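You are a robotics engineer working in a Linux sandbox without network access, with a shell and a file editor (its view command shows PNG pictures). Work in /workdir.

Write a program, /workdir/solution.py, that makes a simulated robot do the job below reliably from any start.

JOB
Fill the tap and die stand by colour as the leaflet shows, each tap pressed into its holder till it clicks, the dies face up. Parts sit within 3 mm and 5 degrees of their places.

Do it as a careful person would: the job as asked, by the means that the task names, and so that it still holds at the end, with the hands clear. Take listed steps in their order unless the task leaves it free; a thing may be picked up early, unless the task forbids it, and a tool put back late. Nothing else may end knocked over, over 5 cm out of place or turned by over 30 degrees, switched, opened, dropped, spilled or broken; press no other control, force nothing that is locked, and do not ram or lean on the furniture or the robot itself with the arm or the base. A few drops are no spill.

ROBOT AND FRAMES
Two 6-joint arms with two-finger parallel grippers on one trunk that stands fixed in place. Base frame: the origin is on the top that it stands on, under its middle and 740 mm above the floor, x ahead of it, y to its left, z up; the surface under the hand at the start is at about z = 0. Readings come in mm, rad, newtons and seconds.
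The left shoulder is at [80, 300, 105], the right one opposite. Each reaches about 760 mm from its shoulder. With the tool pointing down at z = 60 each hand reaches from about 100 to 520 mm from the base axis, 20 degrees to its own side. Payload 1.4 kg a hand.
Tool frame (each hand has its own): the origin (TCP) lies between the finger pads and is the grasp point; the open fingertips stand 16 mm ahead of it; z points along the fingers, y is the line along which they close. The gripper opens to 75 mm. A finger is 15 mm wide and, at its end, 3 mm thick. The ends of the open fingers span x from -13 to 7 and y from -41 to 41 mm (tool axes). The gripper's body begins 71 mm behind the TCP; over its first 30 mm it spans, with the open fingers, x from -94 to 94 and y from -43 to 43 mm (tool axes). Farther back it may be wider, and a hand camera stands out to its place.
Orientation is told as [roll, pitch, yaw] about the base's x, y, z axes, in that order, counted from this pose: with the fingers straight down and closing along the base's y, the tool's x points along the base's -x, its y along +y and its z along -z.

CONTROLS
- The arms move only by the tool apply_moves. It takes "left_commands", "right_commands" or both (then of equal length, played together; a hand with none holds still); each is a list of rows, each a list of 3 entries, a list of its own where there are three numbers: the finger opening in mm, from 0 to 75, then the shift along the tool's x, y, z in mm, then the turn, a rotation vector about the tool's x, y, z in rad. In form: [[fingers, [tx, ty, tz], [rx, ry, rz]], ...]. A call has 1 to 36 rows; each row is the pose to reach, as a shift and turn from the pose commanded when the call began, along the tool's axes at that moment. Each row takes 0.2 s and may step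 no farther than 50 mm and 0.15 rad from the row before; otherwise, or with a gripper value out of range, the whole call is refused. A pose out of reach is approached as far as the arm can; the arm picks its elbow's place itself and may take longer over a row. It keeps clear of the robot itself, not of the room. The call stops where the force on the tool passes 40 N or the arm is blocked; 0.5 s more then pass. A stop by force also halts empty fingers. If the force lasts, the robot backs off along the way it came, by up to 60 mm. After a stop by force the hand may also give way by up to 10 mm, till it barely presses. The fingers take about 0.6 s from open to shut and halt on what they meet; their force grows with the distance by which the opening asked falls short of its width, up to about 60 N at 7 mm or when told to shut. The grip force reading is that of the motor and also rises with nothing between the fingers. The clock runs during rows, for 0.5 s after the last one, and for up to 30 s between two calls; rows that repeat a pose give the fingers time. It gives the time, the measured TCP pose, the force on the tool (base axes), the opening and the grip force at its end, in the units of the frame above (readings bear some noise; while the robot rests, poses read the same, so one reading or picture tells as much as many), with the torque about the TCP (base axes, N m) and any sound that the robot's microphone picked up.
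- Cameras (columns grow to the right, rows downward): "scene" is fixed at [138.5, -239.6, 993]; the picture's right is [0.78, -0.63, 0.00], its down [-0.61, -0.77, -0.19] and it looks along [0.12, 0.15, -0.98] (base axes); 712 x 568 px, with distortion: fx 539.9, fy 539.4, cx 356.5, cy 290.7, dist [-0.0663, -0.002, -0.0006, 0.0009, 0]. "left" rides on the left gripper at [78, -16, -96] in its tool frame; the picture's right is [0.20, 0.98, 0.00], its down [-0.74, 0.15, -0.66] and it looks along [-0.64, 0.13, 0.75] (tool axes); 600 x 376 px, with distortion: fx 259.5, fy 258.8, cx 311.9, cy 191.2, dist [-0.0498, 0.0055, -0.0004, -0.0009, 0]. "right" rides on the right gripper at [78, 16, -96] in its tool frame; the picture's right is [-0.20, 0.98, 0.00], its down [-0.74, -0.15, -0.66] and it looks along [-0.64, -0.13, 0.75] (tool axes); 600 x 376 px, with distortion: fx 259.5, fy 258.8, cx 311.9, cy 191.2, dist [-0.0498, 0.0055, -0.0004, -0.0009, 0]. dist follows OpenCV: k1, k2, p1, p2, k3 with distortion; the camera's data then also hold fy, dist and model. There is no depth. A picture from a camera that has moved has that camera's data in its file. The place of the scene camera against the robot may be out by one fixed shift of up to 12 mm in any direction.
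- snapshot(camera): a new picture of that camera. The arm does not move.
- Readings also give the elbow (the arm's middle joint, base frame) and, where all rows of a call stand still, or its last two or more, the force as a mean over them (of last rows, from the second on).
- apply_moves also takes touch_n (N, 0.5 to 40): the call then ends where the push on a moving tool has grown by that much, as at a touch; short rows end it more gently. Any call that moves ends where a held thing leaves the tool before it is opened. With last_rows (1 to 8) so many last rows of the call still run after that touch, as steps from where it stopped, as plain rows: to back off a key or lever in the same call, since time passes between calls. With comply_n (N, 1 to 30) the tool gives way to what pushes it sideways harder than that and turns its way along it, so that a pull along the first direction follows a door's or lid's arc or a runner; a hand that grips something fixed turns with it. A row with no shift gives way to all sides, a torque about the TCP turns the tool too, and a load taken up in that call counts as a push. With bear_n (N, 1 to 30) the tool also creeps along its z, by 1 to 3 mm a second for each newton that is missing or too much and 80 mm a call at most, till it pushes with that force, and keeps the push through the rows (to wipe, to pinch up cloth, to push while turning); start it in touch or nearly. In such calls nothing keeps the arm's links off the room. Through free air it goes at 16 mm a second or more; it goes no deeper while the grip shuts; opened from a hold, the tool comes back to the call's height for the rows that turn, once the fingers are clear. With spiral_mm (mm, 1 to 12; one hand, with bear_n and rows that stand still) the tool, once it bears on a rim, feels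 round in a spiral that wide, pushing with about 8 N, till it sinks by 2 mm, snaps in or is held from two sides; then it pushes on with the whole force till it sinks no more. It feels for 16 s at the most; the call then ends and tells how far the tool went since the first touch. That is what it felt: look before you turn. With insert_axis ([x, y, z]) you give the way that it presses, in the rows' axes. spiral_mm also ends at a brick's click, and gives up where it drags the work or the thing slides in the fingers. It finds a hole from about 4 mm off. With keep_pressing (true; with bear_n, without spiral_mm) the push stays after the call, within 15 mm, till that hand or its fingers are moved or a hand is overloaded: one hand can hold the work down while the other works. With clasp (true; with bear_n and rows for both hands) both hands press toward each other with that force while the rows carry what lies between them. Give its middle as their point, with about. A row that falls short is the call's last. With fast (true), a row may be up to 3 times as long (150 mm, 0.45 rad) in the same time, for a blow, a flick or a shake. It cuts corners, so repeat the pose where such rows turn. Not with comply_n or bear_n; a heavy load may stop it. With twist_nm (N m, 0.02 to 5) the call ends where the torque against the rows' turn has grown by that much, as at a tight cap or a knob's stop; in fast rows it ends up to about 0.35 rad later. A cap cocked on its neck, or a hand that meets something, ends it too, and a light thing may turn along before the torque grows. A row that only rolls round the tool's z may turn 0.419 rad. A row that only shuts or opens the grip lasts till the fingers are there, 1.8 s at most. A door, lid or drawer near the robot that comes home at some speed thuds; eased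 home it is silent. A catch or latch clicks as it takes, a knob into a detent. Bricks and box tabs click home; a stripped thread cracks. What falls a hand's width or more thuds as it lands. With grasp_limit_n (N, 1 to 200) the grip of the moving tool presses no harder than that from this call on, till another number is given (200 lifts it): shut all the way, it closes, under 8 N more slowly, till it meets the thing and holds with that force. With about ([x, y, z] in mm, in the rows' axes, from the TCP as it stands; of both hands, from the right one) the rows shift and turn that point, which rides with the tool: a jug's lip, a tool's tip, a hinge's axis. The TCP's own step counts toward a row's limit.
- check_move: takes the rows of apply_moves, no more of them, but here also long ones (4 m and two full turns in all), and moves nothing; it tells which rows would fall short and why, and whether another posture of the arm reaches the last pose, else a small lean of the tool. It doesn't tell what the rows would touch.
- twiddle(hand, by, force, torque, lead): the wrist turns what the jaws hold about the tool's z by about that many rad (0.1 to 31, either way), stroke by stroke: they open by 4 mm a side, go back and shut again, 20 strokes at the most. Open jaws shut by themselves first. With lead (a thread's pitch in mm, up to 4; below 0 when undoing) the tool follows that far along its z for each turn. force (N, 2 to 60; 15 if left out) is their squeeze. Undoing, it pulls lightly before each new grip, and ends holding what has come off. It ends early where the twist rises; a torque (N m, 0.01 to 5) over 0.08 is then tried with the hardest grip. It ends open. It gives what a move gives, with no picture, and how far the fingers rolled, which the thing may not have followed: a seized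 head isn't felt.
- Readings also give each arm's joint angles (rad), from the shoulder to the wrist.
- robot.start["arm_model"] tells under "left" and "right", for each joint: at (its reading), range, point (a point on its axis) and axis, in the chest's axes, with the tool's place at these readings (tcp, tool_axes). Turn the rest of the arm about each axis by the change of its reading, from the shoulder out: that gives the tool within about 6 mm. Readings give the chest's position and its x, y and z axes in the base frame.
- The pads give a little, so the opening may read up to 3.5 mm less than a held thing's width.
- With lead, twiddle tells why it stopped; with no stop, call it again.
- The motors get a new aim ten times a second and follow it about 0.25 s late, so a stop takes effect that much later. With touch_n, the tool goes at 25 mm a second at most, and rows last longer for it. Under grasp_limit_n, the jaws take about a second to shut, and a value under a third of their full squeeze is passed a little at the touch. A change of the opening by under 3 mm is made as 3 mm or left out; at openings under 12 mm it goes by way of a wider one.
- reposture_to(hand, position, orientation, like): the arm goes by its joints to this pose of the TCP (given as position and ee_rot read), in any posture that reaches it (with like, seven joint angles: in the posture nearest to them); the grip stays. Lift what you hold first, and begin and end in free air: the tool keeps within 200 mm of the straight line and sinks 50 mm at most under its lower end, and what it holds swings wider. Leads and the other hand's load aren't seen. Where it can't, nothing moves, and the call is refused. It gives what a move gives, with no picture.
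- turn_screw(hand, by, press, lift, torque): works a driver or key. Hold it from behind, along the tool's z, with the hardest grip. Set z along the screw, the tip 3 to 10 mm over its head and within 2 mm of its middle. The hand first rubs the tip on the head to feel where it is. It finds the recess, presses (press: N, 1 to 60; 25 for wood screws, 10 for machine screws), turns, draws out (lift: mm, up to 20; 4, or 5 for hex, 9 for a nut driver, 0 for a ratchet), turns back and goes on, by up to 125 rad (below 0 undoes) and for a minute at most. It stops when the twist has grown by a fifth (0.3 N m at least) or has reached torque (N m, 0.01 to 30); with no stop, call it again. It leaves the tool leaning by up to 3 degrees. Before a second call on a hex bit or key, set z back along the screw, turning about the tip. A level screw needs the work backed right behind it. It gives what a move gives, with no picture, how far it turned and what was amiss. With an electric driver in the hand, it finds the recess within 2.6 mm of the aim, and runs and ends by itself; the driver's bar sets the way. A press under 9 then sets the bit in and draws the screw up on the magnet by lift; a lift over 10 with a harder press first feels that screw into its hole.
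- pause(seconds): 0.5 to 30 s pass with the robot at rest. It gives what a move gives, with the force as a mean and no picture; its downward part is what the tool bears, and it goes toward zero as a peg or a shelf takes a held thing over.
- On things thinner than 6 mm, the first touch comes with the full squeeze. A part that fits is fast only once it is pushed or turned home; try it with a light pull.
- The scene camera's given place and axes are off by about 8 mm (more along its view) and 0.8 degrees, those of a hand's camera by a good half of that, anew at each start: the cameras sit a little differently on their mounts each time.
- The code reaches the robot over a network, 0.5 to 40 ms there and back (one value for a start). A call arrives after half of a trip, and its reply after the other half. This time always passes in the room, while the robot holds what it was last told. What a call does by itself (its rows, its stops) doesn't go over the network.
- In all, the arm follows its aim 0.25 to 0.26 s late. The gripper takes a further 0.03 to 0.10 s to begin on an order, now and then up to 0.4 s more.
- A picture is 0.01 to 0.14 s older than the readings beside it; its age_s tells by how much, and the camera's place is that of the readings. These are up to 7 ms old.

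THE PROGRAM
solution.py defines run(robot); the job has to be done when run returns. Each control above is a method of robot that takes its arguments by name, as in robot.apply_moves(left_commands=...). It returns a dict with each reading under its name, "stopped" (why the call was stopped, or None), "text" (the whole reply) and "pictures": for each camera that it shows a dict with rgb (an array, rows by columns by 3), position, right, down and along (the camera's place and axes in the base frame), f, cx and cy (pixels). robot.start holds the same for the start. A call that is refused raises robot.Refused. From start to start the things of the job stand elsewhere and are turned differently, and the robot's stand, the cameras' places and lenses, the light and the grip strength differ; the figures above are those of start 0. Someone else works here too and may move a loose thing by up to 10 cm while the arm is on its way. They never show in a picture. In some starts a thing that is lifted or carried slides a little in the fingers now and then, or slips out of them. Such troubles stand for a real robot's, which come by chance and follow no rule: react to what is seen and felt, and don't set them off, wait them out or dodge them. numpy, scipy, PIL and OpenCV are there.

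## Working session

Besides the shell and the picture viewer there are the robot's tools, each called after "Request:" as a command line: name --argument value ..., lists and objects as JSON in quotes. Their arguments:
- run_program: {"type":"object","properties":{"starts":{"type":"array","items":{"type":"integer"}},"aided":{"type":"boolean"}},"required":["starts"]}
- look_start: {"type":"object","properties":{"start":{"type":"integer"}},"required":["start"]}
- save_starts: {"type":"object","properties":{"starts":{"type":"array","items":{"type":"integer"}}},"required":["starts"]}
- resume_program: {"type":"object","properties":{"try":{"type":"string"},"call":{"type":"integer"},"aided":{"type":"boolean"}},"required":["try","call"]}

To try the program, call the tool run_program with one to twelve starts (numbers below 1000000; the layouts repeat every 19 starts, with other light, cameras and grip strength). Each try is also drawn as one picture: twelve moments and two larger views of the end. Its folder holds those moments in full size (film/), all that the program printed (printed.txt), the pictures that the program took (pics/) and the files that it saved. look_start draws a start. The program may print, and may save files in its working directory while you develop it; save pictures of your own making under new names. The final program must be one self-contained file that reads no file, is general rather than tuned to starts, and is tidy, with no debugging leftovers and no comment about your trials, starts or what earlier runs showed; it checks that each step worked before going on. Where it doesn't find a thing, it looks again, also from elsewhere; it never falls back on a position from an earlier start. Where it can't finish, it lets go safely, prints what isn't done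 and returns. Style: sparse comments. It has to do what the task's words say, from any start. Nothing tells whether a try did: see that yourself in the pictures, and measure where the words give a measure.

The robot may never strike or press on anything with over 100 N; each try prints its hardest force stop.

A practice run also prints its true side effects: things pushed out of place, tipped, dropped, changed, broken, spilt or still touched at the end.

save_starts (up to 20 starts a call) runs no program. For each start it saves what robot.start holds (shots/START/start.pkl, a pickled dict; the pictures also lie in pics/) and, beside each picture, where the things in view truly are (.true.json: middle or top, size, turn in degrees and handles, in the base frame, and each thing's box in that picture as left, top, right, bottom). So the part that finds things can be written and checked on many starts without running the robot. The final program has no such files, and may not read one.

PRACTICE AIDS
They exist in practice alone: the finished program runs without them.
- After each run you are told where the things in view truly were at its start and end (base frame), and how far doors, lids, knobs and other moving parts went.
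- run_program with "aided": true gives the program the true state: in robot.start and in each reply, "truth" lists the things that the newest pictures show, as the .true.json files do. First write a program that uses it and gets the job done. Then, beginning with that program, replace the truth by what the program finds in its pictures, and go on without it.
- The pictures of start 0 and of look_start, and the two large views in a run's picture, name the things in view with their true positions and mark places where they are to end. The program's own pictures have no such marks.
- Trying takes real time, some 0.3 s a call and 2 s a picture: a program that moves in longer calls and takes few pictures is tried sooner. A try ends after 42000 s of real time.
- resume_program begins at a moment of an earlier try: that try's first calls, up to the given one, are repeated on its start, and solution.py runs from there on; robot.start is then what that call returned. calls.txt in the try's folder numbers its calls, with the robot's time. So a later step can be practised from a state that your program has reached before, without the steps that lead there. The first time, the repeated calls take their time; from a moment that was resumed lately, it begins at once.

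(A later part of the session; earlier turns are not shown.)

```bash
cd /workdir && sed -n 1,300p src/g_job.py
```

```text
# ---------------------------------------------------------------- the job

class Job:
    # Aims at a seat, ahead of and beside the camera's view, to be tried in turn.
    OFFSETS = ((0, 0), (0, 0), (-1.5, 0), (1.5, 0), (0, 1.5), (0, -1.5), (-3, 0), (3, 0))
    SIDES = (40, 25, 55, 10), (-40, -25, -55, -10), (0, 12, -12)

    def __init__(self, robot):
        self.bench = Bench(robot)
        self.planner = Planner(self.bench)
        self.arm = self.held = self.witness = None
        self.done, self.clicked, self.fallen = set(), set(), set()
        self.troubles, self.aims = {}, dict.fromkeys(self.bench.shapes, 0)

    def other(self, arm):
        return self.bench.arms[arm is self.bench.arms[0]]

    def travel(self, arm, T):
        goal = arm.chain.ik(T)
        corners = None if goal is None else self.planner.route(arm, goal, arm.gap, self.held if arm is self.arm else None)
        if corners is None:
            raise Snag("no clear way")
        arm.run(corners)

    def park(self, arm):
        if not arm.parked:
            with contextlib.suppress(Snag):
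                self.travel(arm, arm.parking)

    def visit(self, arm, poses):
        """Takes an empty hand to the first of some poses that it can get to."""
        for T in itertools.islice(poses, 3):
            corners = self.planner.route(arm, arm.chain.ik(T), 75)
            if corners is not None:
                arm.opening = 75
                arm.run(corners)
                return True
        return False

    # ------------------------------------------------------------ seeing

    def spot(self, arm, shape, reach):
        """The fit of a part round its known place in a new picture; the place follows it."""
        bench = self.bench
        view, T = bench.look(arm), bench.things[shape].T
        fit = bench.match(view, shape, T, reach, bench.leeway(shape, T))
        say("  spot", round(fit.support, 2), round(fit.count), fit.T[:3, 3] - T[:3, 3])  #D
        show(view, [(shape, fit.T)], "spot")  #D
        if bench.sure(fit) and norm(fit.T[:2, 3] - T[:2, 3]) > 5:
            bench.things[shape] = Thing(shape, shifted(fit.T, UP * (T[2, 3] - fit.T[2, 3])))
        return fit

    def glance(self, point, turns=(0, 20, -20, 45, -45), distances=(270, 330), far_arm=False, part=None):
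        """A picture of a point, or of a lying part there, as a list that is empty where no hand gets to see it."""
        arms = sorted(self.bench.arms, key=lambda arm: norm(point[:2] - arm.chain.base))[far_arm:]
        usual, cramped = ((65, 55, 75, 45), distances, turns), ((75, 90, 105), (200, 160), np.multiply(turns, 2))
        for options, arm in [(usual, arm) for arm in arms] + [(cramped, arms[0])]:
            self.park(self.other(arm))
            poses = self.planner.vantages(arm, point, *options)
            if self.visit(arm, (T for T in poses if not part or self.planner.obscured(*part, (T @ arm.mount)[None, :3, 3]) < 0.7)):
                return [self.bench.look(arm)]
        return []

    def search(self, shape):
        """Looks for a part round the place where it was last, then over the whole bench; any sign of it gets a closer look."""
        bench, checked = self.bench, []
        views = [bench.look(arm) for arm in bench.arms if not arm.parked]
        near = bench.last_seen.get(shape, bench.stand.T[:3, 3]) * (1, 1, 0)
        grid = np.mgrid[90:600:160, -600:450:170, 0:1].reshape(3, -1).T.astype(float)
        points = sorted(grid[bench.ground.near_bare(grid)], key=lambda p: norm(p - near))
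        for i, (point, far_arm) in enumerate([(near, False), (near, True)] + [(p, far) for far in (False, True) for p in points]):
            new = self.glance(point, far_arm=far_arm) + ([bench.picture()] if i % 4 == 1 else [])
            views = (views + new)[-3:]
            merit, T = bench.locate(views, shape) if new else (0, None)
            if merit > 0.12 and sum(norm(T[:2, 3] - p) < 15 for p in checked) < 2:
                mark, part = at(T, UP * shape.mark), (shape, T) if lying(T) and isinstance(shape, Tap) else None
                close = [view for turns in self.SIDES for view in self.glance(mark, turns, (200, 250, 310), part=part)]
                if close:
                    checked.append(T[:2, 3])
                    merit, T = bench.locate(close, shape, T)
                # Where no closer look is to be had it takes more to be sure, unless an arm's base hides much of the part.
                if merit > (0.2 if close or any(norm(mark[:2] - arm.chain.base) < 170 for arm in bench.arms) else 0.42):
                    self.note(shape, bench.rested(close or views, shape, T), close + views)
                    return True
        return False

    def note(self, shape, T, views):
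        """Takes in where a lost part is: it may be in its place after all, or have moved along with the rack."""
        bench = self.bench
        say("  found", at(T, UP * shape.height / 2), round(angle(T[:3, 2], UP)))  #D
        truth(shape)  #D
        for view in views[:3]: show(view, [(shape, T)], "found")  #D
        T = shape.turned_over(T) if isinstance(shape, Die) and T[2, 2] < 0 else T
        bench.things[shape] = thing = Thing(shape, T)
        if upright(T) and norm((T - bench.home(shape))[:3, 3]) < 2.5 and (shape in self.clicked or not isinstance(shape, Tap)):
            self.verify(views[0].source, shape)
        elif upright(T) and isinstance(shape, Tap) and not bench.on_stand(T[:3, 3]):
            loose = [tap for tap in bench.shapes[8:] if tap in bench.things and not bench.on_stand(bench.things[tap].T[:3, 3])]
            bench.find_rack(views, loose)
        bench.things.setdefault(shape, thing)

    def read_face(self, die):
        """Notes which way up a die lies after a fall: only its face is engraved."""
        bench, T, marks = self.bench, self.bench.things[die].T, []
        T = T if upright(T) else die.turned_over(T)
        for turns in self.SIDES:
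            for view in self.glance(at(T, UP * die.height), turns, (180, 220, 270)):
                fit = bench.match(view, die, T, 8, bench.leeway(die, T))
                if bench.sure(fit) and fit.shown > 0.7:
                    marks.append(die.lettering(view, fit.T))
                say("  face", round(fit.support, 2), round(fit.shown, 2), round(view.scale(T[:3, 3]), 1), "%.3f" % die.lettering(view, fit.T).max())  #D
                show(view, [(die, fit.T)], "face")  #D
        say("  FACE", die.name, "%.3f" % np.mean(marks, 0).max() if marks else None)  #D
        truth(die)  #D
        if marks and np.mean(marks, 0).max() > 0.045:
            self.fallen.discard(die)
            bench.things[die] = Thing(die, T)
        elif marks:
            self.done.discard(die)
            bench.things[die] = Thing(die, die.turned_over(T))

    def in_hand(self, view, level=False):
        """The held part's pose; it shifts and turns in the plane of the pads, unless it hangs by its very tip."""
        arm, (shape, held) = self.arm, self.held
        G = arm.T @ pose(None, PAD)

        def fit(T, shift, turn, lean=0.01):
            S = np.kron(np.eye(2), T[:3, :3].T) @ rigid_sensitivity(G, T[:3, 3])
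            # A holder's black stub is left out, as it merges with the hole behind it.
            sleeve = [(Plinth, T @ flat(0, 0, -8))] * isinstance(shape, Holder)
            return Fit(view, shape, T, S @ np.diag(np.square([lean, turn, 0.01, shift, 0.5, shift])) @ S.T, sleeve, (4, 3, 2))

        def best_fit(turns, shifts, *spread):
            turned = (G @ pose(rot(turn)) @ inv(G) @ arm.T @ held for turn in turns)
            return max((fit(best_shift(view, shape, T, shifts), 3, *spread) for T in turned), key=lambda f: f.count * f.support ** 2)

        best = stayed = fit(arm.T @ held, 0.8, 0.012)
        if stayed.support < 0.87:
            # A tap's turn hardly shows from here; it is left to the other hand's camera.
            turns, spread = ((0,), 0.025) if level or isinstance(shape, Tap) else ((0, 0.12, -0.12, 0.25, -0.25, 0.4, -0.4), 0.08)
            slid = best_fit(np.outer(turns, (0, 1, 0)), disc(12, 1.0)[:, [0, 2, 1]] @ G[:3, :3].T, spread)
            gain = 1.0 if slid.support > max(0.8, stayed.support + 0.08) else 1.15 if slid.support > 0.68 else 1.7
            if slid.support > stayed.support and slid.count > gain * stayed.count + 3 and self.bench.sure(slid):
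                best = slid
        if best.support < 0.55 and isinstance(shape, Tap):
            hung = best_fit(np.outer(np.linspace(-0.2, 0.2, 11), (1, 0, 0)), np.outer(range(-22, 9), stayed.T[:3, 2]), 0.025, 0.03)
            say("  HUNG?", round(best.support, 2), round(hung.support, 2), round(hung.count))  #D
            best = hung if hung.support > 0.72 and hung.count > 22 else best
        D = inv(arm.T) @ best.T  #D
        say("  in hand" if best is stayed else "  SLID", round(best.support, 2), round(best.count), D[:3, 3] - held[:3, 3], rotvec(D[:3, :3] @ held[:3, :3].T) * 1e3)  #D
        if best is not stayed:
            self.held = shape, inv(arm.T) @ best.T
        return inv(arm.T) @ best.T if self.bench.sure(best) else held

    def sight_seat(self):
        """From one picture: the middle of the seat's rim, and the held part's pose."""
        bench, arm, shape = self.bench, self.arm, self.held[0]
        view = bench.look(arm, self.held)
        held = self.in_hand(view)
        carried = [(shape, arm.T @ held)]
        fit = bench.match(view, bench.stand.shape, bench.stand.T, 0, [0.005] * 3 + [2, 2, 1.5], bench.others(None) + carried)
        stand = fit.T if fit.support > 0.6 and fit.count > 15 else bench.stand.T
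        rim = at(stand, shape.place + UP * shape.depth)
        items = [(bench.stand.shape, stand)]  #D
        say("  stand", round(fit.support, 2), round(fit.count), rim - at(bench.stand.T, shape.place + UP * shape.depth))  #D
        if isinstance(shape, Tap):
            holder = bench.shapes[4 + shape.colour]
            seat = stand @ flat(*holder.place)
            fit = bench.match(view, holder, seat, 0, (0.01, 0.01, 0.01, 0.8, 0.8, 0.4), bench.others(holder) + carried)
            say("  holder", round(fit.support, 2), round(fit.count), at(fit.T, UP * holder.height) - rim)  #D
            seat = fit.T if bench.sure(fit) else seat
            items.append((holder, seat))  #D
            rim = at(seat, UP * holder.height)
            if self.witness:
                held = self.second_sight(holder, seat, held, view.eye)
        show(view, [(shape, arm.T @ held)] + items, "seat")  #D
        compare(shape, arm.T @ held, rim)  #D
        return rim, held

    def second_sight(self, holder, seat, held, eye):
        """The other hand's camera tells what the carrying hand's cannot: how far away the tap is from it, and how it leans."""
        bench, shape, T = self.bench, self.held[0], self.arm.T @ held
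        view = bench.picture(self.witness)
        fit = bench.match(view, holder, seat, 6, (0.003, 0.003, 0.003, 3, 3, 2), bench.others(holder) + [(shape, T)])
        say("  witness holder", round(fit.support, 2), round(fit.count), fit.T[:3, 3] - seat[:3, 3])  #D
        if fit.support < 0.45 or fit.count < 15:
            return held
        view.T = shifted(view.T, seat[:3, 3] - fit.T[:3, 3])
        ring, others = UP * shape.ring, bench.others(shape)
        ray, across = unit(at(T, ring) - eye), self.arm.T[:3, 1]

        def turned(turn):
            start = pose(rot(across * turn), at(T, ring)) @ shifted(T, -at(T, ring))
            axes = start[:3, :3].T @ np.c_[ray, across]
            S = np.c_[np.r_[0, 0, 0, 3 * axes[:, 0]], 0.02 * np.r_[axes[:, 1], cross(ring, axes[:, 1])]]
            start = best_shift(view, shape, start, np.linspace(-9, 9, 19)[:, None] * ray, others)
            fit = Fit(view, shape, start, S @ S.T + np.diag(np.square([0.002] * 3 + [0.1, 0.1, 0.6])), others, (3, 2, 2))
            return fit.support - 0.06 * bool(turn) - 0.1 * abs(turn), fit

        fit = max(map(turned, [0] + [s * turn for turn in np.arange(0.08, 0.4, 0.04) for s in (1, -1)]), key=lambda f: f[0])[1]
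        say("  witness tap", round(fit.support, 2), round(fit.count), fit.T[:3, 3] - T[:3, 3], round(angle(fit.T[:3, 2], T[:3, 2]), 1))  #D
        show(view, [(shape, fit.T), (holder, seat)], "witness")  #D
        if fit.support < 0.5 or fit.count < 10:
            return held
        shift = ray * ((at(fit.T, ring) - at(T, ring)) @ ray)
        self.held = shape, inv(self.arm.T) @ shifted(fit.T, at(T, ring) + shift - at(fit.T, ring))
        return self.held[1]

    def seated(self, view, shape):
        """Whether a picture shows a part in its place; None where it cannot tell."""
        bench = self.bench
        fit = bench.match(view, bench.stand.shape, bench.stand.T, 0, [0.005] * 3 + [2, 2, 1.5])
        home = (fit.T if fit.support > 0.6 and fit.count > 15 else bench.stand.T) @ flat(*shape.place)
        lean = 0.05 if isinstance(shape, Die) else 0.015
        fit = bench.match(view, shape, home, 3, (lean, lean, 0.005, 1.5, 1.5, 1.5))
        aside, tilt = norm(cross(fit.T[:3, 3] - home[:3, 3], unit(view.eye - home[:3, 3]))), angle(fit.T[:3, 2], home[:3, 2])
        say("  seated?", shape.name, round(fit.support, 2), round(fit.count), round(fit.shown, 2), round(aside, 1), round(tilt, 1))  #D
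        show(view, [(shape, fit.T)], "seated")  #D
        if fit.shown < 0.3:
            return None
        return bool(fit.support > 0.45 and aside < (3 if isinstance(shape, Tap) else 2.2) and tilt < 3.2)

    def verify(self, arm, shape):
        """Whether a part sits in its place; a doubtful picture is outvoted by two others."""
        votes = [self.seated(self.bench.look(arm), shape)]
        for turns in ((0, 20, -20), (45, -45, 30, -30, 0)):
            if votes == [True] or votes.count(False) == 2:
                break
            middle = at(self.bench.home(shape), UP * shape.height / 2)
            if self.visit(arm, self.planner.vantages(arm, middle, (45, 55, 38), (180, 220, 270), turns)):
                votes.append(self.seated(self.bench.look(arm), shape))
        if votes.count(True) > votes.count(False):
            self.done.add(shape)
            self.bench.things[shape] = Thing(shape, self.bench.home(shape))
        else:
            self.done.discard(shape)
            self.bench.forget(shape)

    def inspect(self):
        """Looks the filled stand over, and goes close to any part that does not show in its place."""
        bench, unseen = self.bench, set(self.done)
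        arm = min(bench.arms, key=lambda arm: norm(bench.stand.T[:2, 3] - arm.chain.base))
        self.park(self.other(arm))
        for y in (70, -70):
            if self.visit(arm, self.planner.vantages(arm, at(bench.stand.T, (20, y, 40)), (42, 50, 58), (230, 270, 310))):
                view = bench.look(arm)
                unseen = {shape for shape in unseen if not self.seated(view, shape)}
        for shape in sorted(unseen, key=bench.shapes.index):
            self.verify(arm, shape)

    # ------------------------------------------------------------ handling

    def pick(self, shape, move):
        bench, arm = self.bench, move.arm
        self.park(self.other(arm))
        arm.opening = gap = opening(shape, move.held, bool(move.waist))
        try:
            self.travel(arm, backed(move.grasp, Planner.APPROACH))
        except Snag:
            self.planner.failed.append(move.grasp)
            raise
        fit = self.spot(arm, shape, 20)
        off = norm((move.grasp @ move.held - fit.T)[:2, 3])
        # A faint fit will do where it bears out the known place.
        seen = bench.sure(fit) or off < 4 and fit.support > 0.3 and fit.count > 12
        if not seen:
            bench.forget(shape)
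            self.planner.failed.append(move.grasp)
        if not seen or off > 8:
            raise Snag("the part is not where it was")
        try:
            T = self.close_on(shape, move, fit.T)
        except Snag:
            self.planner.failed.append(move.grasp)
            self.withdraw(arm, gap)
            raise
        # The fingers have centred the part and, unless they took it askew, set it square.
        held = inv(arm.T) @ T
        point, free = (UP * shape.height / 2, (0, 1, 0)) if endwise(held) else (at(inv(held), PAD) * UP, (1, 0, 1))
        askew = move.waist and angle(held[:3, 2], held[:3, 2] * free) > 12
        R = held[:3, :3] if askew else turn_onto(held[:3, 2], held[:3, 2] * free) @ held[:3, :3]
        self.arm, self.held = arm, (shape, pose(R, at(held, point) * (1, 0, 1) - R @ point))
        bench.forget(shape)
        view = bench.look(arm, self.held)
        self.held = shape, self.in_hand(view, abs(T[2, 2]) > 0.99)
        show(view, [(shape, arm.T @ self.held[1])], "gripped")  #D
        arm.load, arm.clicked = (shape.weight, at(self.held[1], UP * shape.height / 2)), False
        arm.doubt = np.maximum(arm.doubt, 0.4)
        arm.slide(shifted(arm.T, UP * self.planner.lift(shape, T)), 8)

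    def close_on(self, shape, move, T):
        """Brings the fingers round a part by sight and shuts them; gives the part's pose as last seen."""
        arm, planned = move.arm, move.grasp @ move.held

        def grasp():
            R = turn_onto(planned[:3, 2], T[:3, 2]) if lying(T) else np.eye(3)
            return shape.grasp(T, rot(UP * rotvec(R)[2]) @ move.grasp[:3, :3], move.waist)
```

```bash
cd /workdir && sed -n 300,580p src/g_job.py
```

```text
        if move.waist:
            # In a tight spot, the fingers are lined up before they go down past its edges.
            above = backed(grasp(), 32)
            arm.slide(above)
            arm.settle(PAD, at(above, PAD), 1.0, 3.0, above[:3, 2])
        for turn, back in enumerate((14, 0, 0, 0)):
            if turn < 2:
                arm.slide(backed(grasp(), back))
            if not back:
                arm.settle(PAD, at(grasp(), PAD), 1.6, 1.3)
            fit = self.spot(arm, shape, 6)
            if fit.support < 0.2 < fit.shown:
                self.bench.forget(shape)
                raise Snag("the part is not where it was")
            T = fit.T if self.bench.sure(fit) else T
            miss = at(grasp(), PAD) - at(arm.T, PAD)
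            say("  at grasp", miss)  #D
            if not back and norm(miss[:2]) < 2.6 + 0.4 * turn and abs(miss[2]) < 1.6 + 0.4 * turn:
                break
        else:
            raise Snag("the fingers do not get round the part")
        if lying(T) and (isinstance(shape, Tap) or at(grasp(), PAD)[2] < 10):
            arm.dip(PAD, at(grasp(), PAD)[2] - 3)
        arm.grip(0)
        say("  gap", arm.gap, arm.reply[arm.side + "_gripper_force"])  #D
        under, over = (11, 6) if lying(T) or move.waist else (4.5, 2)
        if arm.gap < 3 or not -under < arm.gap - shape.span(move.held) < over:
            raise Snag("the grasp missed")
        return T

    def withdraw(self, arm, gap):
        arm.follow([arm.q], free=False)
        arm.grip(gap)
        arm.doubt = np.maximum(arm.doubt, 0.4)
        arm.slide(backed(arm.T, Planner.APPROACH))

    def put(self, target):
        """Carries the held part to a target and lets go; tells whether it should now be in its place."""
        bench, arm, shape, home = self.bench, self.arm, self.held[0], False

        def placing():
            cost, G = self.planner.placing(arm, *self.held, target)
            if not np.isfinite(cost):
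                raise Snag("no way to set the part down")
            return G

        self.travel(arm, shifted(placing(), UP * self.planner.lift(shape, target)))
        if bench.on_stand(target[:3, 3]):
            try:
                home = self.insert()
            except Snag:
                home = isinstance(shape, Tap) and arm.clicked
                if not home:
                    raise
        else:
            held = self.held[1]
            self.in_hand(bench.look(arm, self.held))
            if self.held[1] is not held:
                self.travel(arm, shifted(placing(), UP * Planner.HOVER))
            foot = self.held[1][:3, 3]
            arm.slide(shifted(arm.T, target[:3, 3] + 6 * UP - at(arm.T, foot)))
            for z in (2, 6):
                arm.dip(foot, target[2, 3] - z)
            target = shifted(target, (at(arm.T, foot) - target[:3, 3]) * (1, 1, 0))
        held, self.held, arm.load = self.held[1], None, None
        self.clicked = self.clicked | {shape} if arm.clicked else self.clicked - {shape}
        bench.things[shape] = Thing(shape, target)
        self.withdraw(arm, opening(shape, held))
        return home

    def levelled(self, held, p):
        """The tool's pose, turned as little as need be, that holds the part upright with its foot at p."""
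        R = turn_onto(self.arm.T[:3, :3] @ held[:3, 2], UP) @ self.arm.T[:3, :3]
        return pose(R, p - R @ held[:3, 3])

    def align(self, offset):
        """Brings the part's foot just over its seat, by sight."""
        arm = self.arm
        for turn in range(6):
            rim, held = self.sight_seat()
            foot = held[:3, 3]
            along = arm.descent(foot)
            goal = rim + offset + 4.5 * along
            miss, tilt = goal - at(arm.T, foot), angle((arm.T @ held)[:3, 2], UP)
            aside = norm(miss - along * miss[2])
            say("  miss", miss - along * miss[2], miss[2], "tilt", round(tilt, 1))  #D
            if tilt > 6:
                raise Snag("the part has turned in the fingers")
            if aside < 0.6 + 0.2 * turn and abs(miss[2]) < 3.5 and tilt < 2.5:
                return rim, held
            if norm(miss) > 6 or tilt > 2:
                arm.slide(self.levelled(held, goal + UP))
            arm.settle(foot, goal, 0.5, 2.5, along)
        raise Snag("the part cannot be brought over its seat")

    def call_witness(self):
        """Brings the other hand's camera to see the held tap from the side."""
        other, own = self.other(self.arm), unit((self.arm.T @ self.arm.mount)[:2, 2])
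        poses = self.planner.vantages(other, self.bench.home(self.held[0])[:3, 3] + UP * 45, (38, 48, 30), (250, 300, 370, 450))
        if self.visit(other, (T for T in poses if abs(unit((T @ other.mount)[:2, 2]) @ own) < 0.8)):
            self.witness = other

    def dismiss_witness(self):
        self.witness = None
        self.park(self.other(self.arm))

    def insert(self):
        """Sets the held part into its seat; tells whether it is home, which a tap held aslant is not yet."""
        arm, shape = self.arm, self.held[0]
        ahead = unit((arm.T @ arm.mount)[:3, 2] * (1, 1, 0))
        for attempt in range(len(self.OFFSETS)):
            if isinstance(shape, Tap) and not self.witness:
                self.call_witness()
            forward, sideways = self.OFFSETS[self.aims[shape] % len(self.OFFSETS)]
            self.aims[shape] += 1
            rim, held = self.align((forward * ahead + sideways * cross(UP, ahead)) * (0.6 if isinstance(shape, Die) else 1))
            foot = held[:3, 3]
            if isinstance(shape, Die):
                if self.nest(rim, held, attempt >= 2):
                    return True
            elif self.enter(rim, foot) and self.sink(rim, held):
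                if isinstance(shape, Holder) or held[2, 2] > -0.8:
                    return isinstance(shape, Holder) or arm.clicked
                if self.click(foot):
                    return True
            arm.follow([arm.q], free=False)
            arm.slide(shifted(arm.T, UP * (rim[2] + 7 - at(arm.T, foot)[2])))
        raise Snag("the part does not go in")

    def nest(self, rim, held, anyway):
        """Lowers a die till it is felt to be in its pocket; where the fingertips would hide that, only till it touches."""
        arm, foot = self.arm, held[:3, 3]
        room = at(arm.T, PAD)[2] - toe(np.arctan2(-held[0, 2], -held[2, 2])) - at(arm.T, foot)[2]
        for z in (-5, -9, -12):
            arm.dip(foot, rim[2] + z)
            off = at(arm.T, foot) - rim
            say("  lower", z, off, room)  #D
            if off[2] < 1 and (anyway or room < 3.2) or z < -5 and off[2] < -2.2:
                return True
            if norm(off[:2]) > 3.5:
                break
        return False

    def enter(self, rim, foot):
        """Lowers a holder or tap, and tells whether it went past the rim."""
        arm = self.arm
        for z in (-5, -9, -12):
            arm.dip(foot, rim[2] + z)
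            say("  lower", z, at(arm.T, foot) - rim)  #D
            if z < -5 and at(arm.T, foot)[2] < rim[2] - 4.5:
                return True
        arm.press(foot, 0, 7)
        say("  nudge", at(arm.T, foot) - rim)  #D
        return at(arm.T, foot)[2] < rim[2] - 5.5

    def sink(self, rim, held):
        """Leads a holder or tap down its hole, and tells whether it got deep enough."""
        arm, foot = self.arm, held[:3, 3]
        self.dismiss_witness()
        for depth in (12, 19, 24, 24):
            arm.slide(self.levelled(held, rim - UP * depth), 4, free=False)
            say("  sink", depth, at(arm.T, foot) - rim, arm.reply[arm.side + "_force"], arm.clicked)  #D
            if depth > 20 and at(arm.T, foot)[2] < rim[2] - 16:
                return True
        return arm.clicked

    def click(self, point):
        """Presses ever harder until the tap is heard to click."""
        arm, force = self.arm, 0
        while force < 36 and not arm.clicked:
            arm.press(point, force, max(force + 4.4, 10))
            force = max(force + 4.4, 10)
            say("  press", force, at(arm.T, point), arm.reply[arm.side + "_force"], arm.clicked)  #D
        if force:
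            arm.press(point, force, 0)
        self.in_hand(self.bench.picture(arm))  #D
        return arm.clicked

    # ------------------------------------------------------------ the order of work

    def lose(self):
        shape, held = self.held
        self.bench.last_seen[shape] = at(self.arm.T, held[:3, 3])
        self.fallen.add(shape)
        self.held = self.witness = self.arm.load = None

    def recover(self):
        """Notes a part that has slipped out, or lifts a held one out of contact."""
        arm = self.arm
        if self.held and arm.gap < 3:
            self.lose()
        elif self.held:
            self.dismiss_witness()
            with contextlib.suppress(Snag):
                arm.slide(shifted(arm.T, UP * np.clip(70 - at(arm.T, self.held[1][:3, 3])[2], 0, 25)), 8)

    def abandon(self):
        """Lowers the held part straight down and lets go of it."""
        arm, (shape, held) = self.arm, self.held
        with contextlib.suppress(Snag):
            T = arm.T @ held
            arm.slide(shifted(arm.T, UP * min(Stand.height * self.bench.on_stand(T[:3, 3]) - shape.lowest(T), 0)), 6, free=False)
        self.lose()
        with contextlib.suppress(Snag):
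            self.withdraw(arm, opening(shape, held))

    def fill(self, shape, dearest):
        """Brings one part to its place in as many moves as it takes, unless the next move costs too much."""
        bench, move, target, snags = self.bench, None, None, 0
        for attempt in itertools.count():
            try:
                if not self.held:
                    if shape not in bench.things and not self.search(shape):
                        self.troubles[shape] = " (not found)"
                        return
                    if isinstance(shape, Die) and shape in self.fallen and not lying(bench.things[shape].T):
                        self.read_face(shape)
                    if shape in self.done or attempt > 12:
                        return
                    bench.explain()
                    move = self.planner.choose(shape)
                    if move.cost >= dearest:
                        self.troubles[shape] = " (no safe way to take it)"
                        return
                    say(shape.name, move.arm.side, describe(move.grasp), round(move.cost, 1), move.target[:3, 3], move.waist and 'CRAMPED %d lean %d skew %d' % (move.waist, np.degrees(np.arcsin(move.grasp[2, 1])), np.degrees(np.arcsin(np.clip(move.held[1, 2], -1, 1)))))  #D
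                    target, snags = move.target, 0
                    self.pick(shape, move)
                elif snags > 2:
                    target = self.planner.spare(self.arm, *self.held) if snags < 5 else None
                if target is None:
                    self.planner.failed.append(move.grasp)
                    self.abandon()
                elif self.put(target):
                    truth(shape)  #D
                    self.verify(self.arm, shape)
            except Snag as snag:
                say("SNAG", snag)  #D
                truth(shape)  #D
                snags, self.troubles[shape] = snags + 1, f" ({snag})"
                self.recover()

    def work(self):
        bench = self.bench
        if not any(bench.survey() for _ in range(2)):
            return
        dies, holders, taps = bench.shapes[:4], bench.shapes[4:8], bench.shapes[8:]
        for _ in range(2):
            # Awkward parts wait for the others of their step, and get a further try before the next step begins.
            for shapes, dearest in itertools.product((dies, holders, taps), (12, np.inf, np.inf)):
                for shape in shapes:
                    if shape not in self.done and (shape not in taps or holders[shape.colour] in self.done):
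                        save_state(self)  #D
                        self.fill(shape, dearest)
            self.inspect()
            if len(self.done) == len(bench.shapes):
                return

    def finish(self):
        """Lets go of anything still held, and takes both hands clear."""
        if self.held:
            self.abandon()
        for arm in self.bench.arms * 2 if self.bench.stand else ():
            self.park(arm)
        left = [shape.name + self.troubles.get(shape, "") for shape in self.bench.shapes if shape not in self.done]
        print("Not done: " + ", ".join(left) if left else "All dies, holders and taps are in place.")


def run(robot):
    job = Job(robot)
    try:
        with contextlib.suppress(Snag):
            job.work()
    finally:
        job.finish()
```

```bash
cd /workdir && cat src/c_arm.py
```

```text
# ---------------------------------------------------------------- the arms

class Camera:
    """The fixed camera, with the error of its given pose."""

    def __init__(self):
        self.x = np.zeros(6)
        self.mean, self.info = np.zeros(6), np.diag(1 / np.array([0.012] * 3 + [9, 9, 14]) ** 2)

    def camera(self, state):
        return nudged(state, self.x)

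    def sensitivity(self, state, p):
        return rigid_sensitivity(self.camera(state), p)


def rigid_sensitivity(T, p):
    """Turn, and shift at p, per turn and shift along the axes of T."""
    R = T[:3, :3]
    return np.block([[R, np.zeros((3, 3))], [cross(R.T, p - T[:3, 3]).T, R]])


class Hand:
    """Where a hand truly is: joint offsets, sag, backlash, the camera's seat and the base's lean, learnt from pictures."""
    SPREAD = np.array([0.03] * 6 + [0.002, 0.002, 0.01, 0.01, 0.01, 0.01] + [0.003]
                      + [0.008] * 3 + [4, 4, 6] + [0.004, 0.007, 0.001, 1.5, 2, 1.5])

    def __init__(self, start, side):
        self.side = side
        self.chain, self.motors = (Chain(start["arm_model"][side], np.array(start["chest position"], float)) for _ in range(2))
        self.mean, self.info = np.zeros(25), np.diag(1 / self.SPREAD ** 2)
        self.mean[[1, 20]] = 0.012, -0.018
        self.x = self.mean.copy()
        reading = pose(Rotation.from_euler("xyz", start[side + "_ee_rot"]).as_matrix() @ DOWN, start[side + "_position"])
        self.seat = inv(reading) @ View(start["pictures"][side]).T

    @property
    def x(self):
        return self._x

    @x.setter
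    def x(self, x):
        base = flat(*self.chain.base)
        self._x, self.chain.lean = x, nudged(base, x[19:]) @ inv(base)

    @property
    def mount(self):
        return nudged(self.seat, self.x[13:19])

    def terms(self, q, way):
        weight = self.chain.weight(q)
        slack = np.clip(weight / 0.05 - np.multiply(way, (1, 0, 0, 0, 0, 1)), -1, 1)
        return np.c_[np.eye(6), np.diag(weight - (0, 4, 5, 0, 0, 0)), slack]

    def true_joints(self, q, way):
        return q + self.terms(q, way) @ self.x[:13]

    def camera(self, state):
        return self.chain.fk(self.true_joints(*state)) @ self.mount

    def sensitivity(self, state, p):
        T, points, axes = self.chain.links(self.true_joints(*state))
        joints = np.vstack([axes.T, cross(axes, p - points).T]) @ self.terms(*state)
        return np.c_[joints, rigid_sensitivity(T @ self.mount, p), rigid_sensitivity(flat(*self.chain.base), p)]

    def fit_mount(self, views):
        """Finds the camera's seat from the fingers' outline in pictures, given as (view, gap)."""
        info, x = np.diag(1 / self.SPREAD[13:19] ** 2), np.zeros(6)
        for view, gap in views:
            keep, view.T, view.open = (view.T, view.open), nudged(self.seat, x), np.ones_like(view.open)
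            cov = np.linalg.inv(info)
            reach = 3 * np.sqrt(cov[3, 3]) + 1
            shifts = np.vstack([disc(reach, 0.8) + UP * z * reach for z in (-1, -0.5, 0, 0.5, 1)]) @ view.T[:3, :3].T
            S = rigid_sensitivity(view.T, np.zeros(3))
            fit = Fit(view, Fingers(gap), best_shift(view, Fingers(gap), np.eye(4), shifts), S @ cov @ S.T * 4)
            if fit.support > 0.45:
                seen = inv(self.seat) @ inv(fit.T) @ view.T
                gain = S.T @ fit.info @ S
                x = np.linalg.solve(info + gain, info @ x + gain @ np.r_[rotvec(seen[:3, :3]), seen[:3, 3]])
                info = info + gain
            view.T, view.open = keep
        self.x[13:19] = self.mean[13:19] = x
        self.info[13:19, 13:19] = info

    def mask(self, view, gap):
        for hull in Fingers(gap).hulls():
            uv = np.clip(view.project(hull, self.mount), -2000, 2000)
            cv2.fillConvexPoly(view.open, cv2.convexHull(uv.round().astype(np.int32)), 0)
        view.open = cv2.erode(view.open, np.ones((7, 7), np.uint8))


class Arm(Hand):
    """Moves one arm in joint space, leading each joint by its friction and by the load."""
    STIFFNESS = np.array([80, 80, 80, 10, 10, 10]) * 1e3
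    FRICTION = np.array([6, 13, 17, 14, 12, 17]) * 1e-3
    BREAKAWAY = np.array([13, 33, 26, 25, 20, 18]) * 1e-3
    SCATTER = np.array([2.5, 4, 4.5, 2, 1.5, 2]) * 1e-3
    LINK_BALLS, UPPER_BALLS, BODY_BALLS = 8, 12, 30

    def __init__(self, robot, side):
        super().__init__(robot.start, side)
        self.robot, self.opening, self.load, self.clicked = robot, 75.0, None, False
        self.stick, self.kick = self.FRICTION.copy(), np.tile(self.BREAKAWAY, (2, 1))
        self.way, self.doubt = np.zeros(6), np.ones(6)
        self.read(robot.start)
        self.aim, self.came_by = self.q.copy(), self.q[None]

    def read(self, reply):
        q = np.array(reply[self.side + "_joint angles"])[JOINTS]
        T = self.motors.fk(q)
        R = Rotation.from_euler("xyz", reply[self.side + "_ee_rot"]).as_matrix() @ DOWN
        w = 1 / np.array([0.15] * 3 + [8e-4] * 3)
        miss = np.r_[reply[self.side + "_position"] - T[:3, 3], rotvec(R @ T[:3, :3].T)] * w
        A = self.motors.jacobian(q) * w[:, None]
        self.q = q + np.linalg.solve(A.T @ A + np.eye(6) / 7e-4 ** 2, A.T @ miss)
        self.gap, self.reply = reply[self.side + "_finger_gap"], reply
        self.clicked = self.clicked or any(word in str(reply.get("heard")) for word in ("snap", "click"))
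        remark(reply)  #D

    @property
    def posture(self):
        return self.true_joints(self.q, self.way)

    @property
    def T(self):
        return self.chain.fk(self.posture)

    def lookout(self, heading, radius, z, turn, tilt):
        heading, turn = -np.sign(self.chain.base[1]) * np.radians([heading, turn])
        p = self.chain.base + radius * np.array([np.cos(heading), np.sin(heading)])
        return pose(tool_rot(heading + turn, np.radians(tilt)), (*p, z))

    @property
    def parking(self):
        return self.lookout(-5, 190, 185, 0, 10)

    @property
    def parked(self):
        return norm(self.parking[:3, 3] - self.T[:3, 3]) < 30

    def readings_for(self, q):
        return q - self.terms(q, 0) @ self.x[:13]

    def spring(self, q, force, point):
        """The lead of the joints' aims that makes a point of the tool exert a force."""
        return self.chain.jacobian(q, point)[:3].T @ force / self.STIFFNESS

    def sag(self, q):
        return 0 if self.load is None else self.spring(q, UP * self.load[0], self.load[1])

    def commands(self, poses, opening):
        """The rows from the first of some poses through the others."""
        steps = [inv(poses[0]) @ T for T in poses[1:]]
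        return {self.side + "_commands": [[opening, D[:3, 3].tolist(), rotvec(D[:3, :3]).tolist()] for D in steps]}

    def allows(self, T):
        """Whether the robot's own guard lets the arm fold as far as a true pose needs."""
        q = self.chain.ik(T)
        if q is None or q[2] < 2.15:
            return q is not None
        poses = [self.motors.fk(q) for q in np.linspace(self.aim, self.readings_for(q), 13)]
        try:
            text = self.robot.check_move(**self.commands(poses, 75))["text"]
            return "no clear posture" not in text or "the other arm" in text
        except self.robot.Refused:
            return True

    def send(self, aims):
        limits = self.motors.limits
        aims = np.clip(aims, limits[:, 0] + 0.002, limits[:, 1] - 0.002)
        poses = [self.motors.fk(self.aim)]
        for T in map(self.motors.fk, aims):
            last = poses[-1]
            n = int(max(norm(T[:3, 3] - last[:3, 3]) / 48, norm(rotvec(T[:3, :3] @ last[:3, :3].T)) / 0.14)) + 1
            poses += [between(last, T, (i + 1) / n) for i in range(n)]
        for i in range(0, len(poses) - 1, 36):
            try:
                self.read(self.robot.apply_moves(**self.commands(poses[i:i + 37], self.opening)))
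            except self.robot.Refused:
                raise Snag("the move was refused")
            if self.reply["stopped"] or "out of reach" in self.reply["text"]:
                self.aim, self.doubt = self.q + self.sag(self.q), np.ones(6)
                raise Snag("the arm was stopped")
        self.aim = aims[-1]
        if self.load and self.gap < 3:
            raise Snag("the part slipped out")

    def follow(self, path, free=True):
        """Leads the joints along a path of readings; in free air, what they then lack corrects the leads."""
        last = turn = self.q
        way, rub, aims = np.zeros(6), np.zeros(6), []
        for q in path:
            moving, sign = np.abs(q - last) > 3e-4, np.sign(q - last)
            turn = np.where(moving & (sign * way < 0), last, turn)
            way, rub = np.where(moving, sign, way), np.where(moving, sign * self.stick, rub)
            last = np.where(moving, q, last)
            aims.append(last + rub + self.sag(q))
        self.send(aims + aims[-1:])
        if free and np.abs(self.q - last).max() > 0.05 + 0.03 * self.doubt.max():
            self.send(aims[:-6:-1])
            self.doubt = np.ones(6)
            raise Snag("the arm met something")
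        moved = (self.q - turn) * way > 4e-3
        self.way = np.where(moved, way, self.way)
        if free:
            surplus = (self.aim - self.q - self.sag(self.q) - way * self.stick) * moved
            self.aim = self.aim - (0.3 + 0.55 * self.doubt) * surplus
            self.stick = np.clip(self.stick + 0.1 * np.clip(surplus * way, -0.01, 0.01), 0.5 * self.FRICTION, 1.7 * self.FRICTION)
            self.doubt = np.where(moved, 0.55 * self.doubt, self.doubt)

    def run(self, corners):
        """Goes through true postures along straight lines in joint space, easing into each."""
        last, path, self.came_by = self.q, [], np.array(corners)
        for q in map(self.readings_for, corners):
            length = max(np.abs(q - last).max() / 0.11, norm(self.chain.fk(last)[:3, 3] - self.chain.fk(q)[:3, 3]) / 32)
            f = np.linspace(0, 1, int(length * 1.25) + 3)[1:]
            path += [last + (q - last) * x for x in 0.5 * f + 0.5 * np.sin(f * np.pi / 2)]
            last = q
        self.follow(path)

    def slide(self, T, step=12.0, free=True):
        """Goes to a true pose along a straight line, as far as it is within reach."""
        A = self.T
        n = int(max(norm(A[:3, 3] - T[:3, 3]) / step, norm(rotvec(A[:3, :3] @ T[:3, :3].T)) / 0.08)) + 1
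        path = self.chain.postures(between(A, T, f) for f in np.linspace(0, 1, n + 1))
        if len(path) > 1:
            self.follow([self.q + self.readings_for(q) - self.readings_for(path[0]) for q in path[1:]], free)

    def pulse(self, step):
        """Brief pulls move joints by less than the jump with which they break loose under a steady one."""
        q, way = self.q, np.sign(step)
        rest, index = q + self.sag(q), ((way > 0).astype(int), np.arange(6))
        self.send([rest + way * self.kick[index] + step / 0.8, rest + step])
        gone = (self.q - q) * way
        lack = np.abs(step) - gone + 0.004 * (gone < 0.25 * np.abs(step))
        self.kick[index] += 0.7 * np.abs(way) * np.clip(lack, -0.01, 0.01)
        self.kick = np.clip(self.kick, 0.3 * self.BREAKAWAY, 2.2 * self.BREAKAWAY)

    def settle(self, point, goal, sideways, upward, along=UP, tries=5):
        """Brings a point of the tool near a goal, moving as few joints as will do; errors are measured across `along`."""
        W = np.array([[1, 0, -along[0] / along[2]], [0, 1, -along[1] / along[2]], [0, 0, sideways / upward]])
        misses = []
        for _ in range(tries):
            miss, J = W @ (goal - at(self.T, point)), W @ self.chain.jacobian(self.posture, point)[:3]
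            misses.append(max(norm(miss[:2]), abs(miss[2])))
            if misses[-1] < sideways or len(misses) > 2 and min(misses) > max(2.5, 0.8 * misses[0]):
                break
            choices = []
            for joints in (list(c) for n in (1, 2, 3) for c in itertools.combinations(range(5), n)):
                A, step = J[:, joints], np.zeros(6)
                step[joints] = np.linalg.solve(A.T @ A + np.eye(len(joints)) * 30 ** 2, A.T @ miss)
                scatter = ((A * self.SCATTER[joints]) ** 2).sum()
                choices.append((norm(miss - J @ step) ** 2 + norm(30 * step) ** 2 + 0.5 * scatter, step))
            step = min(choices, key=lambda c: c[0])[1]
            q = self.q  #D
            if np.abs(step).max() > 0.025:
                self.follow([self.q + step])
            else:
                self.pulse(step)
            say("    pulse", miss, step * 1e3, (self.q - q) * 1e3)  #D

    def descent(self, point):
        """The way a point of the tool goes when the shoulder alone moves, per millimetre of height."""
        way = self.chain.jacobian(self.posture, point)[:3, 1]
        return way / way[2]

    def dip(self, point, z):
        """Lowers a point of the tool to a height by the shoulder alone; what it meets is touched lightly."""
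        lever = self.chain.jacobian(self.posture, point)[2, 1]
        self.follow([self.q + np.eye(6)[1] * (z - at(self.T, point)[2]) / lever], free=False)

    def press(self, point, first, last):
        """Changes a downward push at a point of the tool smoothly between two forces."""
        forces = np.linspace(first, last, int(abs(last - first) / 3.5) + 2)[1:]
        self.send([self.q + self.spring(self.q, -UP * force, point) for force in np.r_[forces, last]])

    def grip(self, opening):
        self.opening = float(np.clip(opening, 0, 75))
        self.send([self.aim] * 2)

    def balls(self, Q, gap, held=None):
        """Spheres that cover the arm, for each true posture: the held part first, then fingers, hand and links."""
        side = np.sign(self.seat[1, 3])
        hand = Fingers(gap).balls() + [(x, y, -70, 13) for x in (-83, -57, -30, -4) for y in (-32, -11, 11, 32)]
        hand += [(-76, 0, -92, 16), (-44, 0, -92, 30)]
        hand += [(85, 17 * side, -104, 20), (52, 11 * side, -111, 13), (20, 5 * side, -116, 13), (-44, 0, -120, 38)]
        if held:
            shape, T = held
            hand = [(*at(T, p[:3]), p[3]) for p in cover(shape)] + hand
        P, frames, hand = self.chain.point, self.chain.frames(Q), np.array(hand, float)
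        groups = [(5, at(self.chain.tool, hand[:, :3])), (3, np.array([P[4] - (21, 0, 0), self.chain.wrist])),
                  (2, np.linspace(P[3], P[2], 6))]
        centres = [p @ frames[j][:, :3, :3].transpose(0, 2, 1) + frames[j][:, None, :3, 3] for j, p in groups]
        return np.concatenate(centres, 1), np.r_[hand[:, 3], [40] * self.LINK_BALLS]

    def bones(self, Q):
        """The base column and the upper arm as capsules."""
        P, frames = self.chain.point, self.chain.frames(Q)
        shoulder, elbow = (frames[1][:, :3, :3] @ P[j] + frames[1][:, :3, 3] for j in (1, 2))
        return [(np.tile(P[0] * (1, 1, 0), (len(Q), 1)), shoulder, 52), (shoulder, elbow, 36)]


def cover(shape):
    balls = []
    for r, z0, z1 in shape.solids:
        size = min(r, (z1 - z0) / 2)
        turns = np.arange(8) * np.pi / 4 if r > size + 2 else [0]
        balls += [((r - size) * np.cos(a), (r - size) * np.sin(a), z, size)
                  for z in np.linspace(z0 + size, z1 - size, int((z1 - z0) / 2 / size)) for a in turns]
    return balls


class Thing:
    """A shape at the place where it rests."""

    def __init__(self, shape, T):
        self.shape, self.T = shape, T


class Sighting:
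    """A thing's pose as one picture gave it, relative to the camera."""
    FLOOR = np.array([0.004] * 3 + [0.5] * 3)

    def __init__(self, thing, fit):
        self.source, self.state, self.thing = fit.view.source, fit.view.state, thing
        self.relative = inv(fit.camera) @ fit.T
        if isinstance(thing.shape, Stand):
            self.info = np.linalg.inv(np.linalg.inv(fit.info + np.diag([1e-2] * 3 + [1e-4] * 3)) + np.diag(self.FLOOR ** 2))
        else:
            self.info = np.zeros((6, 6))
            self.info[3:, 3:] = np.linalg.inv(np.linalg.inv(fit.info[3:, 3:] * 0.5 + np.eye(3) * 1e-4) + np.eye(3) * 0.8 ** 2)


def adjust(sightings, rounds=5):
    """Refits the cameras' errors and the things' places on the bench to all sightings."""
    sources = list({id(s.source): s.source for s in sightings}.values())
    things = list({id(s.thing): s.thing for s in sightings}.values())
    edges_at = np.cumsum([0] + [len(s.x) for s in sources] + [3] * len(things))
    span = {id(o): slice(a, b) for o, a, b in zip(sources + things, edges_at, edges_at[1:])}
    for turn in range(rounds):
        H, g = np.eye(edges_at[-1]) * 1e-6, np.zeros(edges_at[-1])
        for s in sources:
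            i = span[id(s)]
            H[i, i] += s.info
            g[i] += s.info @ (s.x - s.mean)
        for s in sightings:
            seen, T = s.source.camera(s.state) @ s.relative, s.thing.T
            back = np.kron(np.eye(2), seen[:3, :3].T)
            e = back @ np.r_[rotvec(seen[:3, :3] @ T[:3, :3].T), seen[:3, 3] - T[:3, 3]]
            A = np.zeros((6, len(g)))
            A[:, span[id(s.source)]] = back @ s.source.sensitivity(s.state, seen[:3, 3])
            A[:, span[id(s.thing)]] = -back[:, [3, 4, 2]]
            W = s.info / (1 + e @ s.info @ e / (4 + 30 * 0.3 ** turn * (rounds > 3)) ** 2)
            H += A.T @ W @ A
            g += A.T @ W @ e
        step = -np.linalg.solve(H, g)
        for s in sources:
            s.x = s.x + step[span[id(s)]]
        for t in things:
            dx, dy, yaw = step[span[id(t)]]
            t.T = pose(rot(UP * yaw * isinstance(t.shape, Stand)) @ t.T[:3, :3], t.T[:3, 3] + (dx, dy, 0))
```

```bash
cd /workdir && ls runs/060_start705 && cat dev/lib.py dev/rec.py dev/mk.sh && grep -n "SNAG\|holder right\|holder left\|found\|DROP" runs/060_start705/notes.txt | tail -80 | cut -c1-200
```

```text
calls.txt
film.png
printed.txt
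solution.py
state_112.pkl
state_133.pkl
state_175.pkl
state_206.pkl
state_238.pkl
state_336.pkl
state_361.pkl
state_42.pkl
state_74.pkl
import glob,pickle,json,os,sys,time
_src=''.join(open(f).read() for f in sorted(glob.glob('/workdir/src/[a-z]_*.py')))
open('/workdir/tmp/all.py','w').write(_src)
exec(compile(_src,'/workdir/tmp/all.py','exec'))
exec(open('/workdir/dev/rec.py').read())
np.set_printoptions(precision=2,suppress=True,linewidth=170)
def save(name,im): cv2.imwrite('/workdir/tmp/'+name,np.clip(im,0,255).astype(np.uint8)[...,::-1] if im.ndim==3 else im)
def grid(ims,n):
    ims=list(ims)
    while len(ims)%n: ims.append(ims[0]*0)
    return np.vstack([np.hstack(ims[i:i+n]) for i in range(0,len(ims),n)])
def overlay(view,items,centre=None,w=130,h=110,s=4,others=()):
    if centre is None: x=y=0; w,h=view.size
    else:
        c=view.project(centre); x=int(np.clip(c[0]-w//2,0,view.size[0]-w)); y=int(np.clip(c[1]-h//2,0,view.size[1]-h))
    im=cv2.resize((view.rgb[y:y+h,x:x+w]/np.float32(256))*(0.6+0.4*view.open[y:y+h,x:x+w,None]).astype(np.float32),None,fx=s,fy=s,interpolation=cv2.INTER_CUBIC).clip(0,255).astype(np.uint8)
    for shape,T in items:
        rows=exposed(view,shape,T,others)[0]
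        if not len(rows): continue
        for p in view.project(at(T,rows[:,:3])):
            cv2.circle(im,tuple((((p-[x,y]+.5)*s-.5)*16).astype(int).tolist()),20 if s>1 else 12,(255,0,255),-1,cv2.LINE_AA,4)
    return im[::-1,::-1] if view.size[1]<400 else im
class Replay:
    class Refused(Exception): pass
    def __init__(s,run):
        s.log=pickle.load(open(glob.glob(f'/workdir/runs/{run}/log.pkl')[0],'rb')); s.start=s.log[0][2]; s.i=0
    def __getattr__(s,name):
        def call(**kw):
            s.i+=1; assert s.log[s.i][0]==name,(s.i,name,s.log[s.i][0]); return s.log[s.i][2]
        return call
TRUTH=pickle.load(open('/workdir/tmp/truth.pkl','rb'))
def tname(shape):
    c,k=shape.name.split(); return c+{'die':' banded die','holder':' tap holder','tap':' ringed tap'}[k]
def topmap(b):
    im=np.repeat(np.clip(255-b.ground.top*1.5,0,255)[...,None],3,2).astype(np.uint8).copy()
    im=cv2.resize(im,None,fx=2,fy=2,interpolation=cv2.INTER_NEAREST)
    for s,t in b.things.items():
        p=((t.T[:2,3]-b.ground.grid[0,0])/2.5).astype(int); cv2.circle(im,(int(p[1]),int(p[0])),int(s.radius/2.5),[(220,200,0),(255,0,0),(0,170,0),(0,0,255)][s.colour],1)
    return im[::-1,::-1]


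import pickle, time, traceback
np.set_printoptions(precision=1, suppress=True, linewidth=200)
class Recorder:
    def __init__(s, robot):
        s.robot, s.start, s.Refused, s.log = robot, robot.start, robot.Refused, [('start', {}, robot.start)]
    def __getattr__(s, name):
        def call(**kw):
            r = getattr(s.robot, name)(**kw); s.log.append((name, kw, r)); return r
        return call
    def dump(s):
        pickle.dump(s.log, open('log.pkl', 'wb'))
REC = None; SHOWN = []; NOTES = []; T0 = time.time()
def say(*a):
    NOTES.append('%4d ' % (len(REC.log) - 1 if REC else 0) + ' '.join(str(round(x, 2) if isinstance(x, float) else x) for x in a))
def describe(G):
    return '(yaw %d tilt %d)' % (np.degrees(np.arctan2(-G[0, 1], G[1, 1])), round(np.degrees(np.arctan2(-G[2, 0], -G[2, 2]))))
def truth(shape):
    c, k = shape.name.split(); name = c + {'die': ' banded die', 'holder': ' tap holder', 'tap': ' ringed tap'}[k]
    for t in REC.log[-1][2].get('truth') or []:
        if t['name'] == name: say('  TRUE', name, t['centre'], 'tilt', t['tilt'], t['foot_top_z'])
def remark(r):
    ex = [l for l in r.get('text', '').split('\n') if not l.startswith(('left_', 'right_', 'chest', 'clock', 'head')) and 'joints allow' not in l and l.strip()]
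    if REC and len(REC.log) > 1 and (ex or r.get('stopped')): say('REMARK', r.get('stopped'), ex)
def compare(shape, T, rim):
    tr = {t['name']: t for t in REC.log[-1][2].get('truth') or []}
    c, k = shape.name.split()
    if k == 'tap' and c + ' ringed tap' in tr and c + ' tap holder' in tr:
        say('  ERR', np.array(tr[c + ' ringed tap']['centre']) - tr[c + ' tap holder']['centre'] - UP * 23 - (at(T, UP * shape.height / 2) - rim))
    name = c + {'die': ' banded die', 'holder': ' tap holder'}.get(k, '')
    if name in tr: say('  ERR', np.array(tr[name]['centre']) - at(T, UP * shape.height / 2), 'rim', rim)
def show(view, items, tag):
    SHOWN.append((len(REC.log) - 1, tag, view.T.copy(), [(s.name, T.copy()) for s, T in items]))
def finish():
    REC.dump(); pickle.dump(SHOWN, open('shown.pkl', 'wb')); open('notes.txt', 'w').write('\n'.join(NOTES) + '\n')
    print('real time %.0f' % (time.time() - T0))
class _P(pickle.Pickler):
    def persistent_id(s, o):
        if isinstance(o, type) and globals().get(o.__name__) is o and o.__module__ == Job.__module__: return o.__name__
        if type(o).__name__ in ('Recorder', 'Dropper') or getattr(o, '__name__', '') == 'watched': return 'REC'
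class _U(pickle.Unpickler):
    def persistent_load(s, n): return globals()[n]
def save_state(job, folder='.'):
    job.bench.views = None; field, job.bench.ground.field = job.bench.ground.field, None
    _P(open('%s/state_%d.pkl' % (folder, len(REC.log) - 1), 'wb')).dump(job)
    job.bench.ground.field = field
def load_state(path):
    job = _U(open(path, 'rb')).load()
    for a in job.bench.arms: a.came_by = a.q[None]
    for s in job.bench.shapes: s.__init__(s.colour)
    job.__dict__.setdefault('fallen', set())
    job.troubles = {}; job.__dict__.pop('travel', None)
    return job
#!/bin/sh
cd /workdir; cat src/[a-z]_*.py "$@" > solution.py; python3 -c "import ast;ast.parse(open('solution.py').read())"; wc -l solution.pygrep: runs/060_start705/notes.txt: No such file or directory
```

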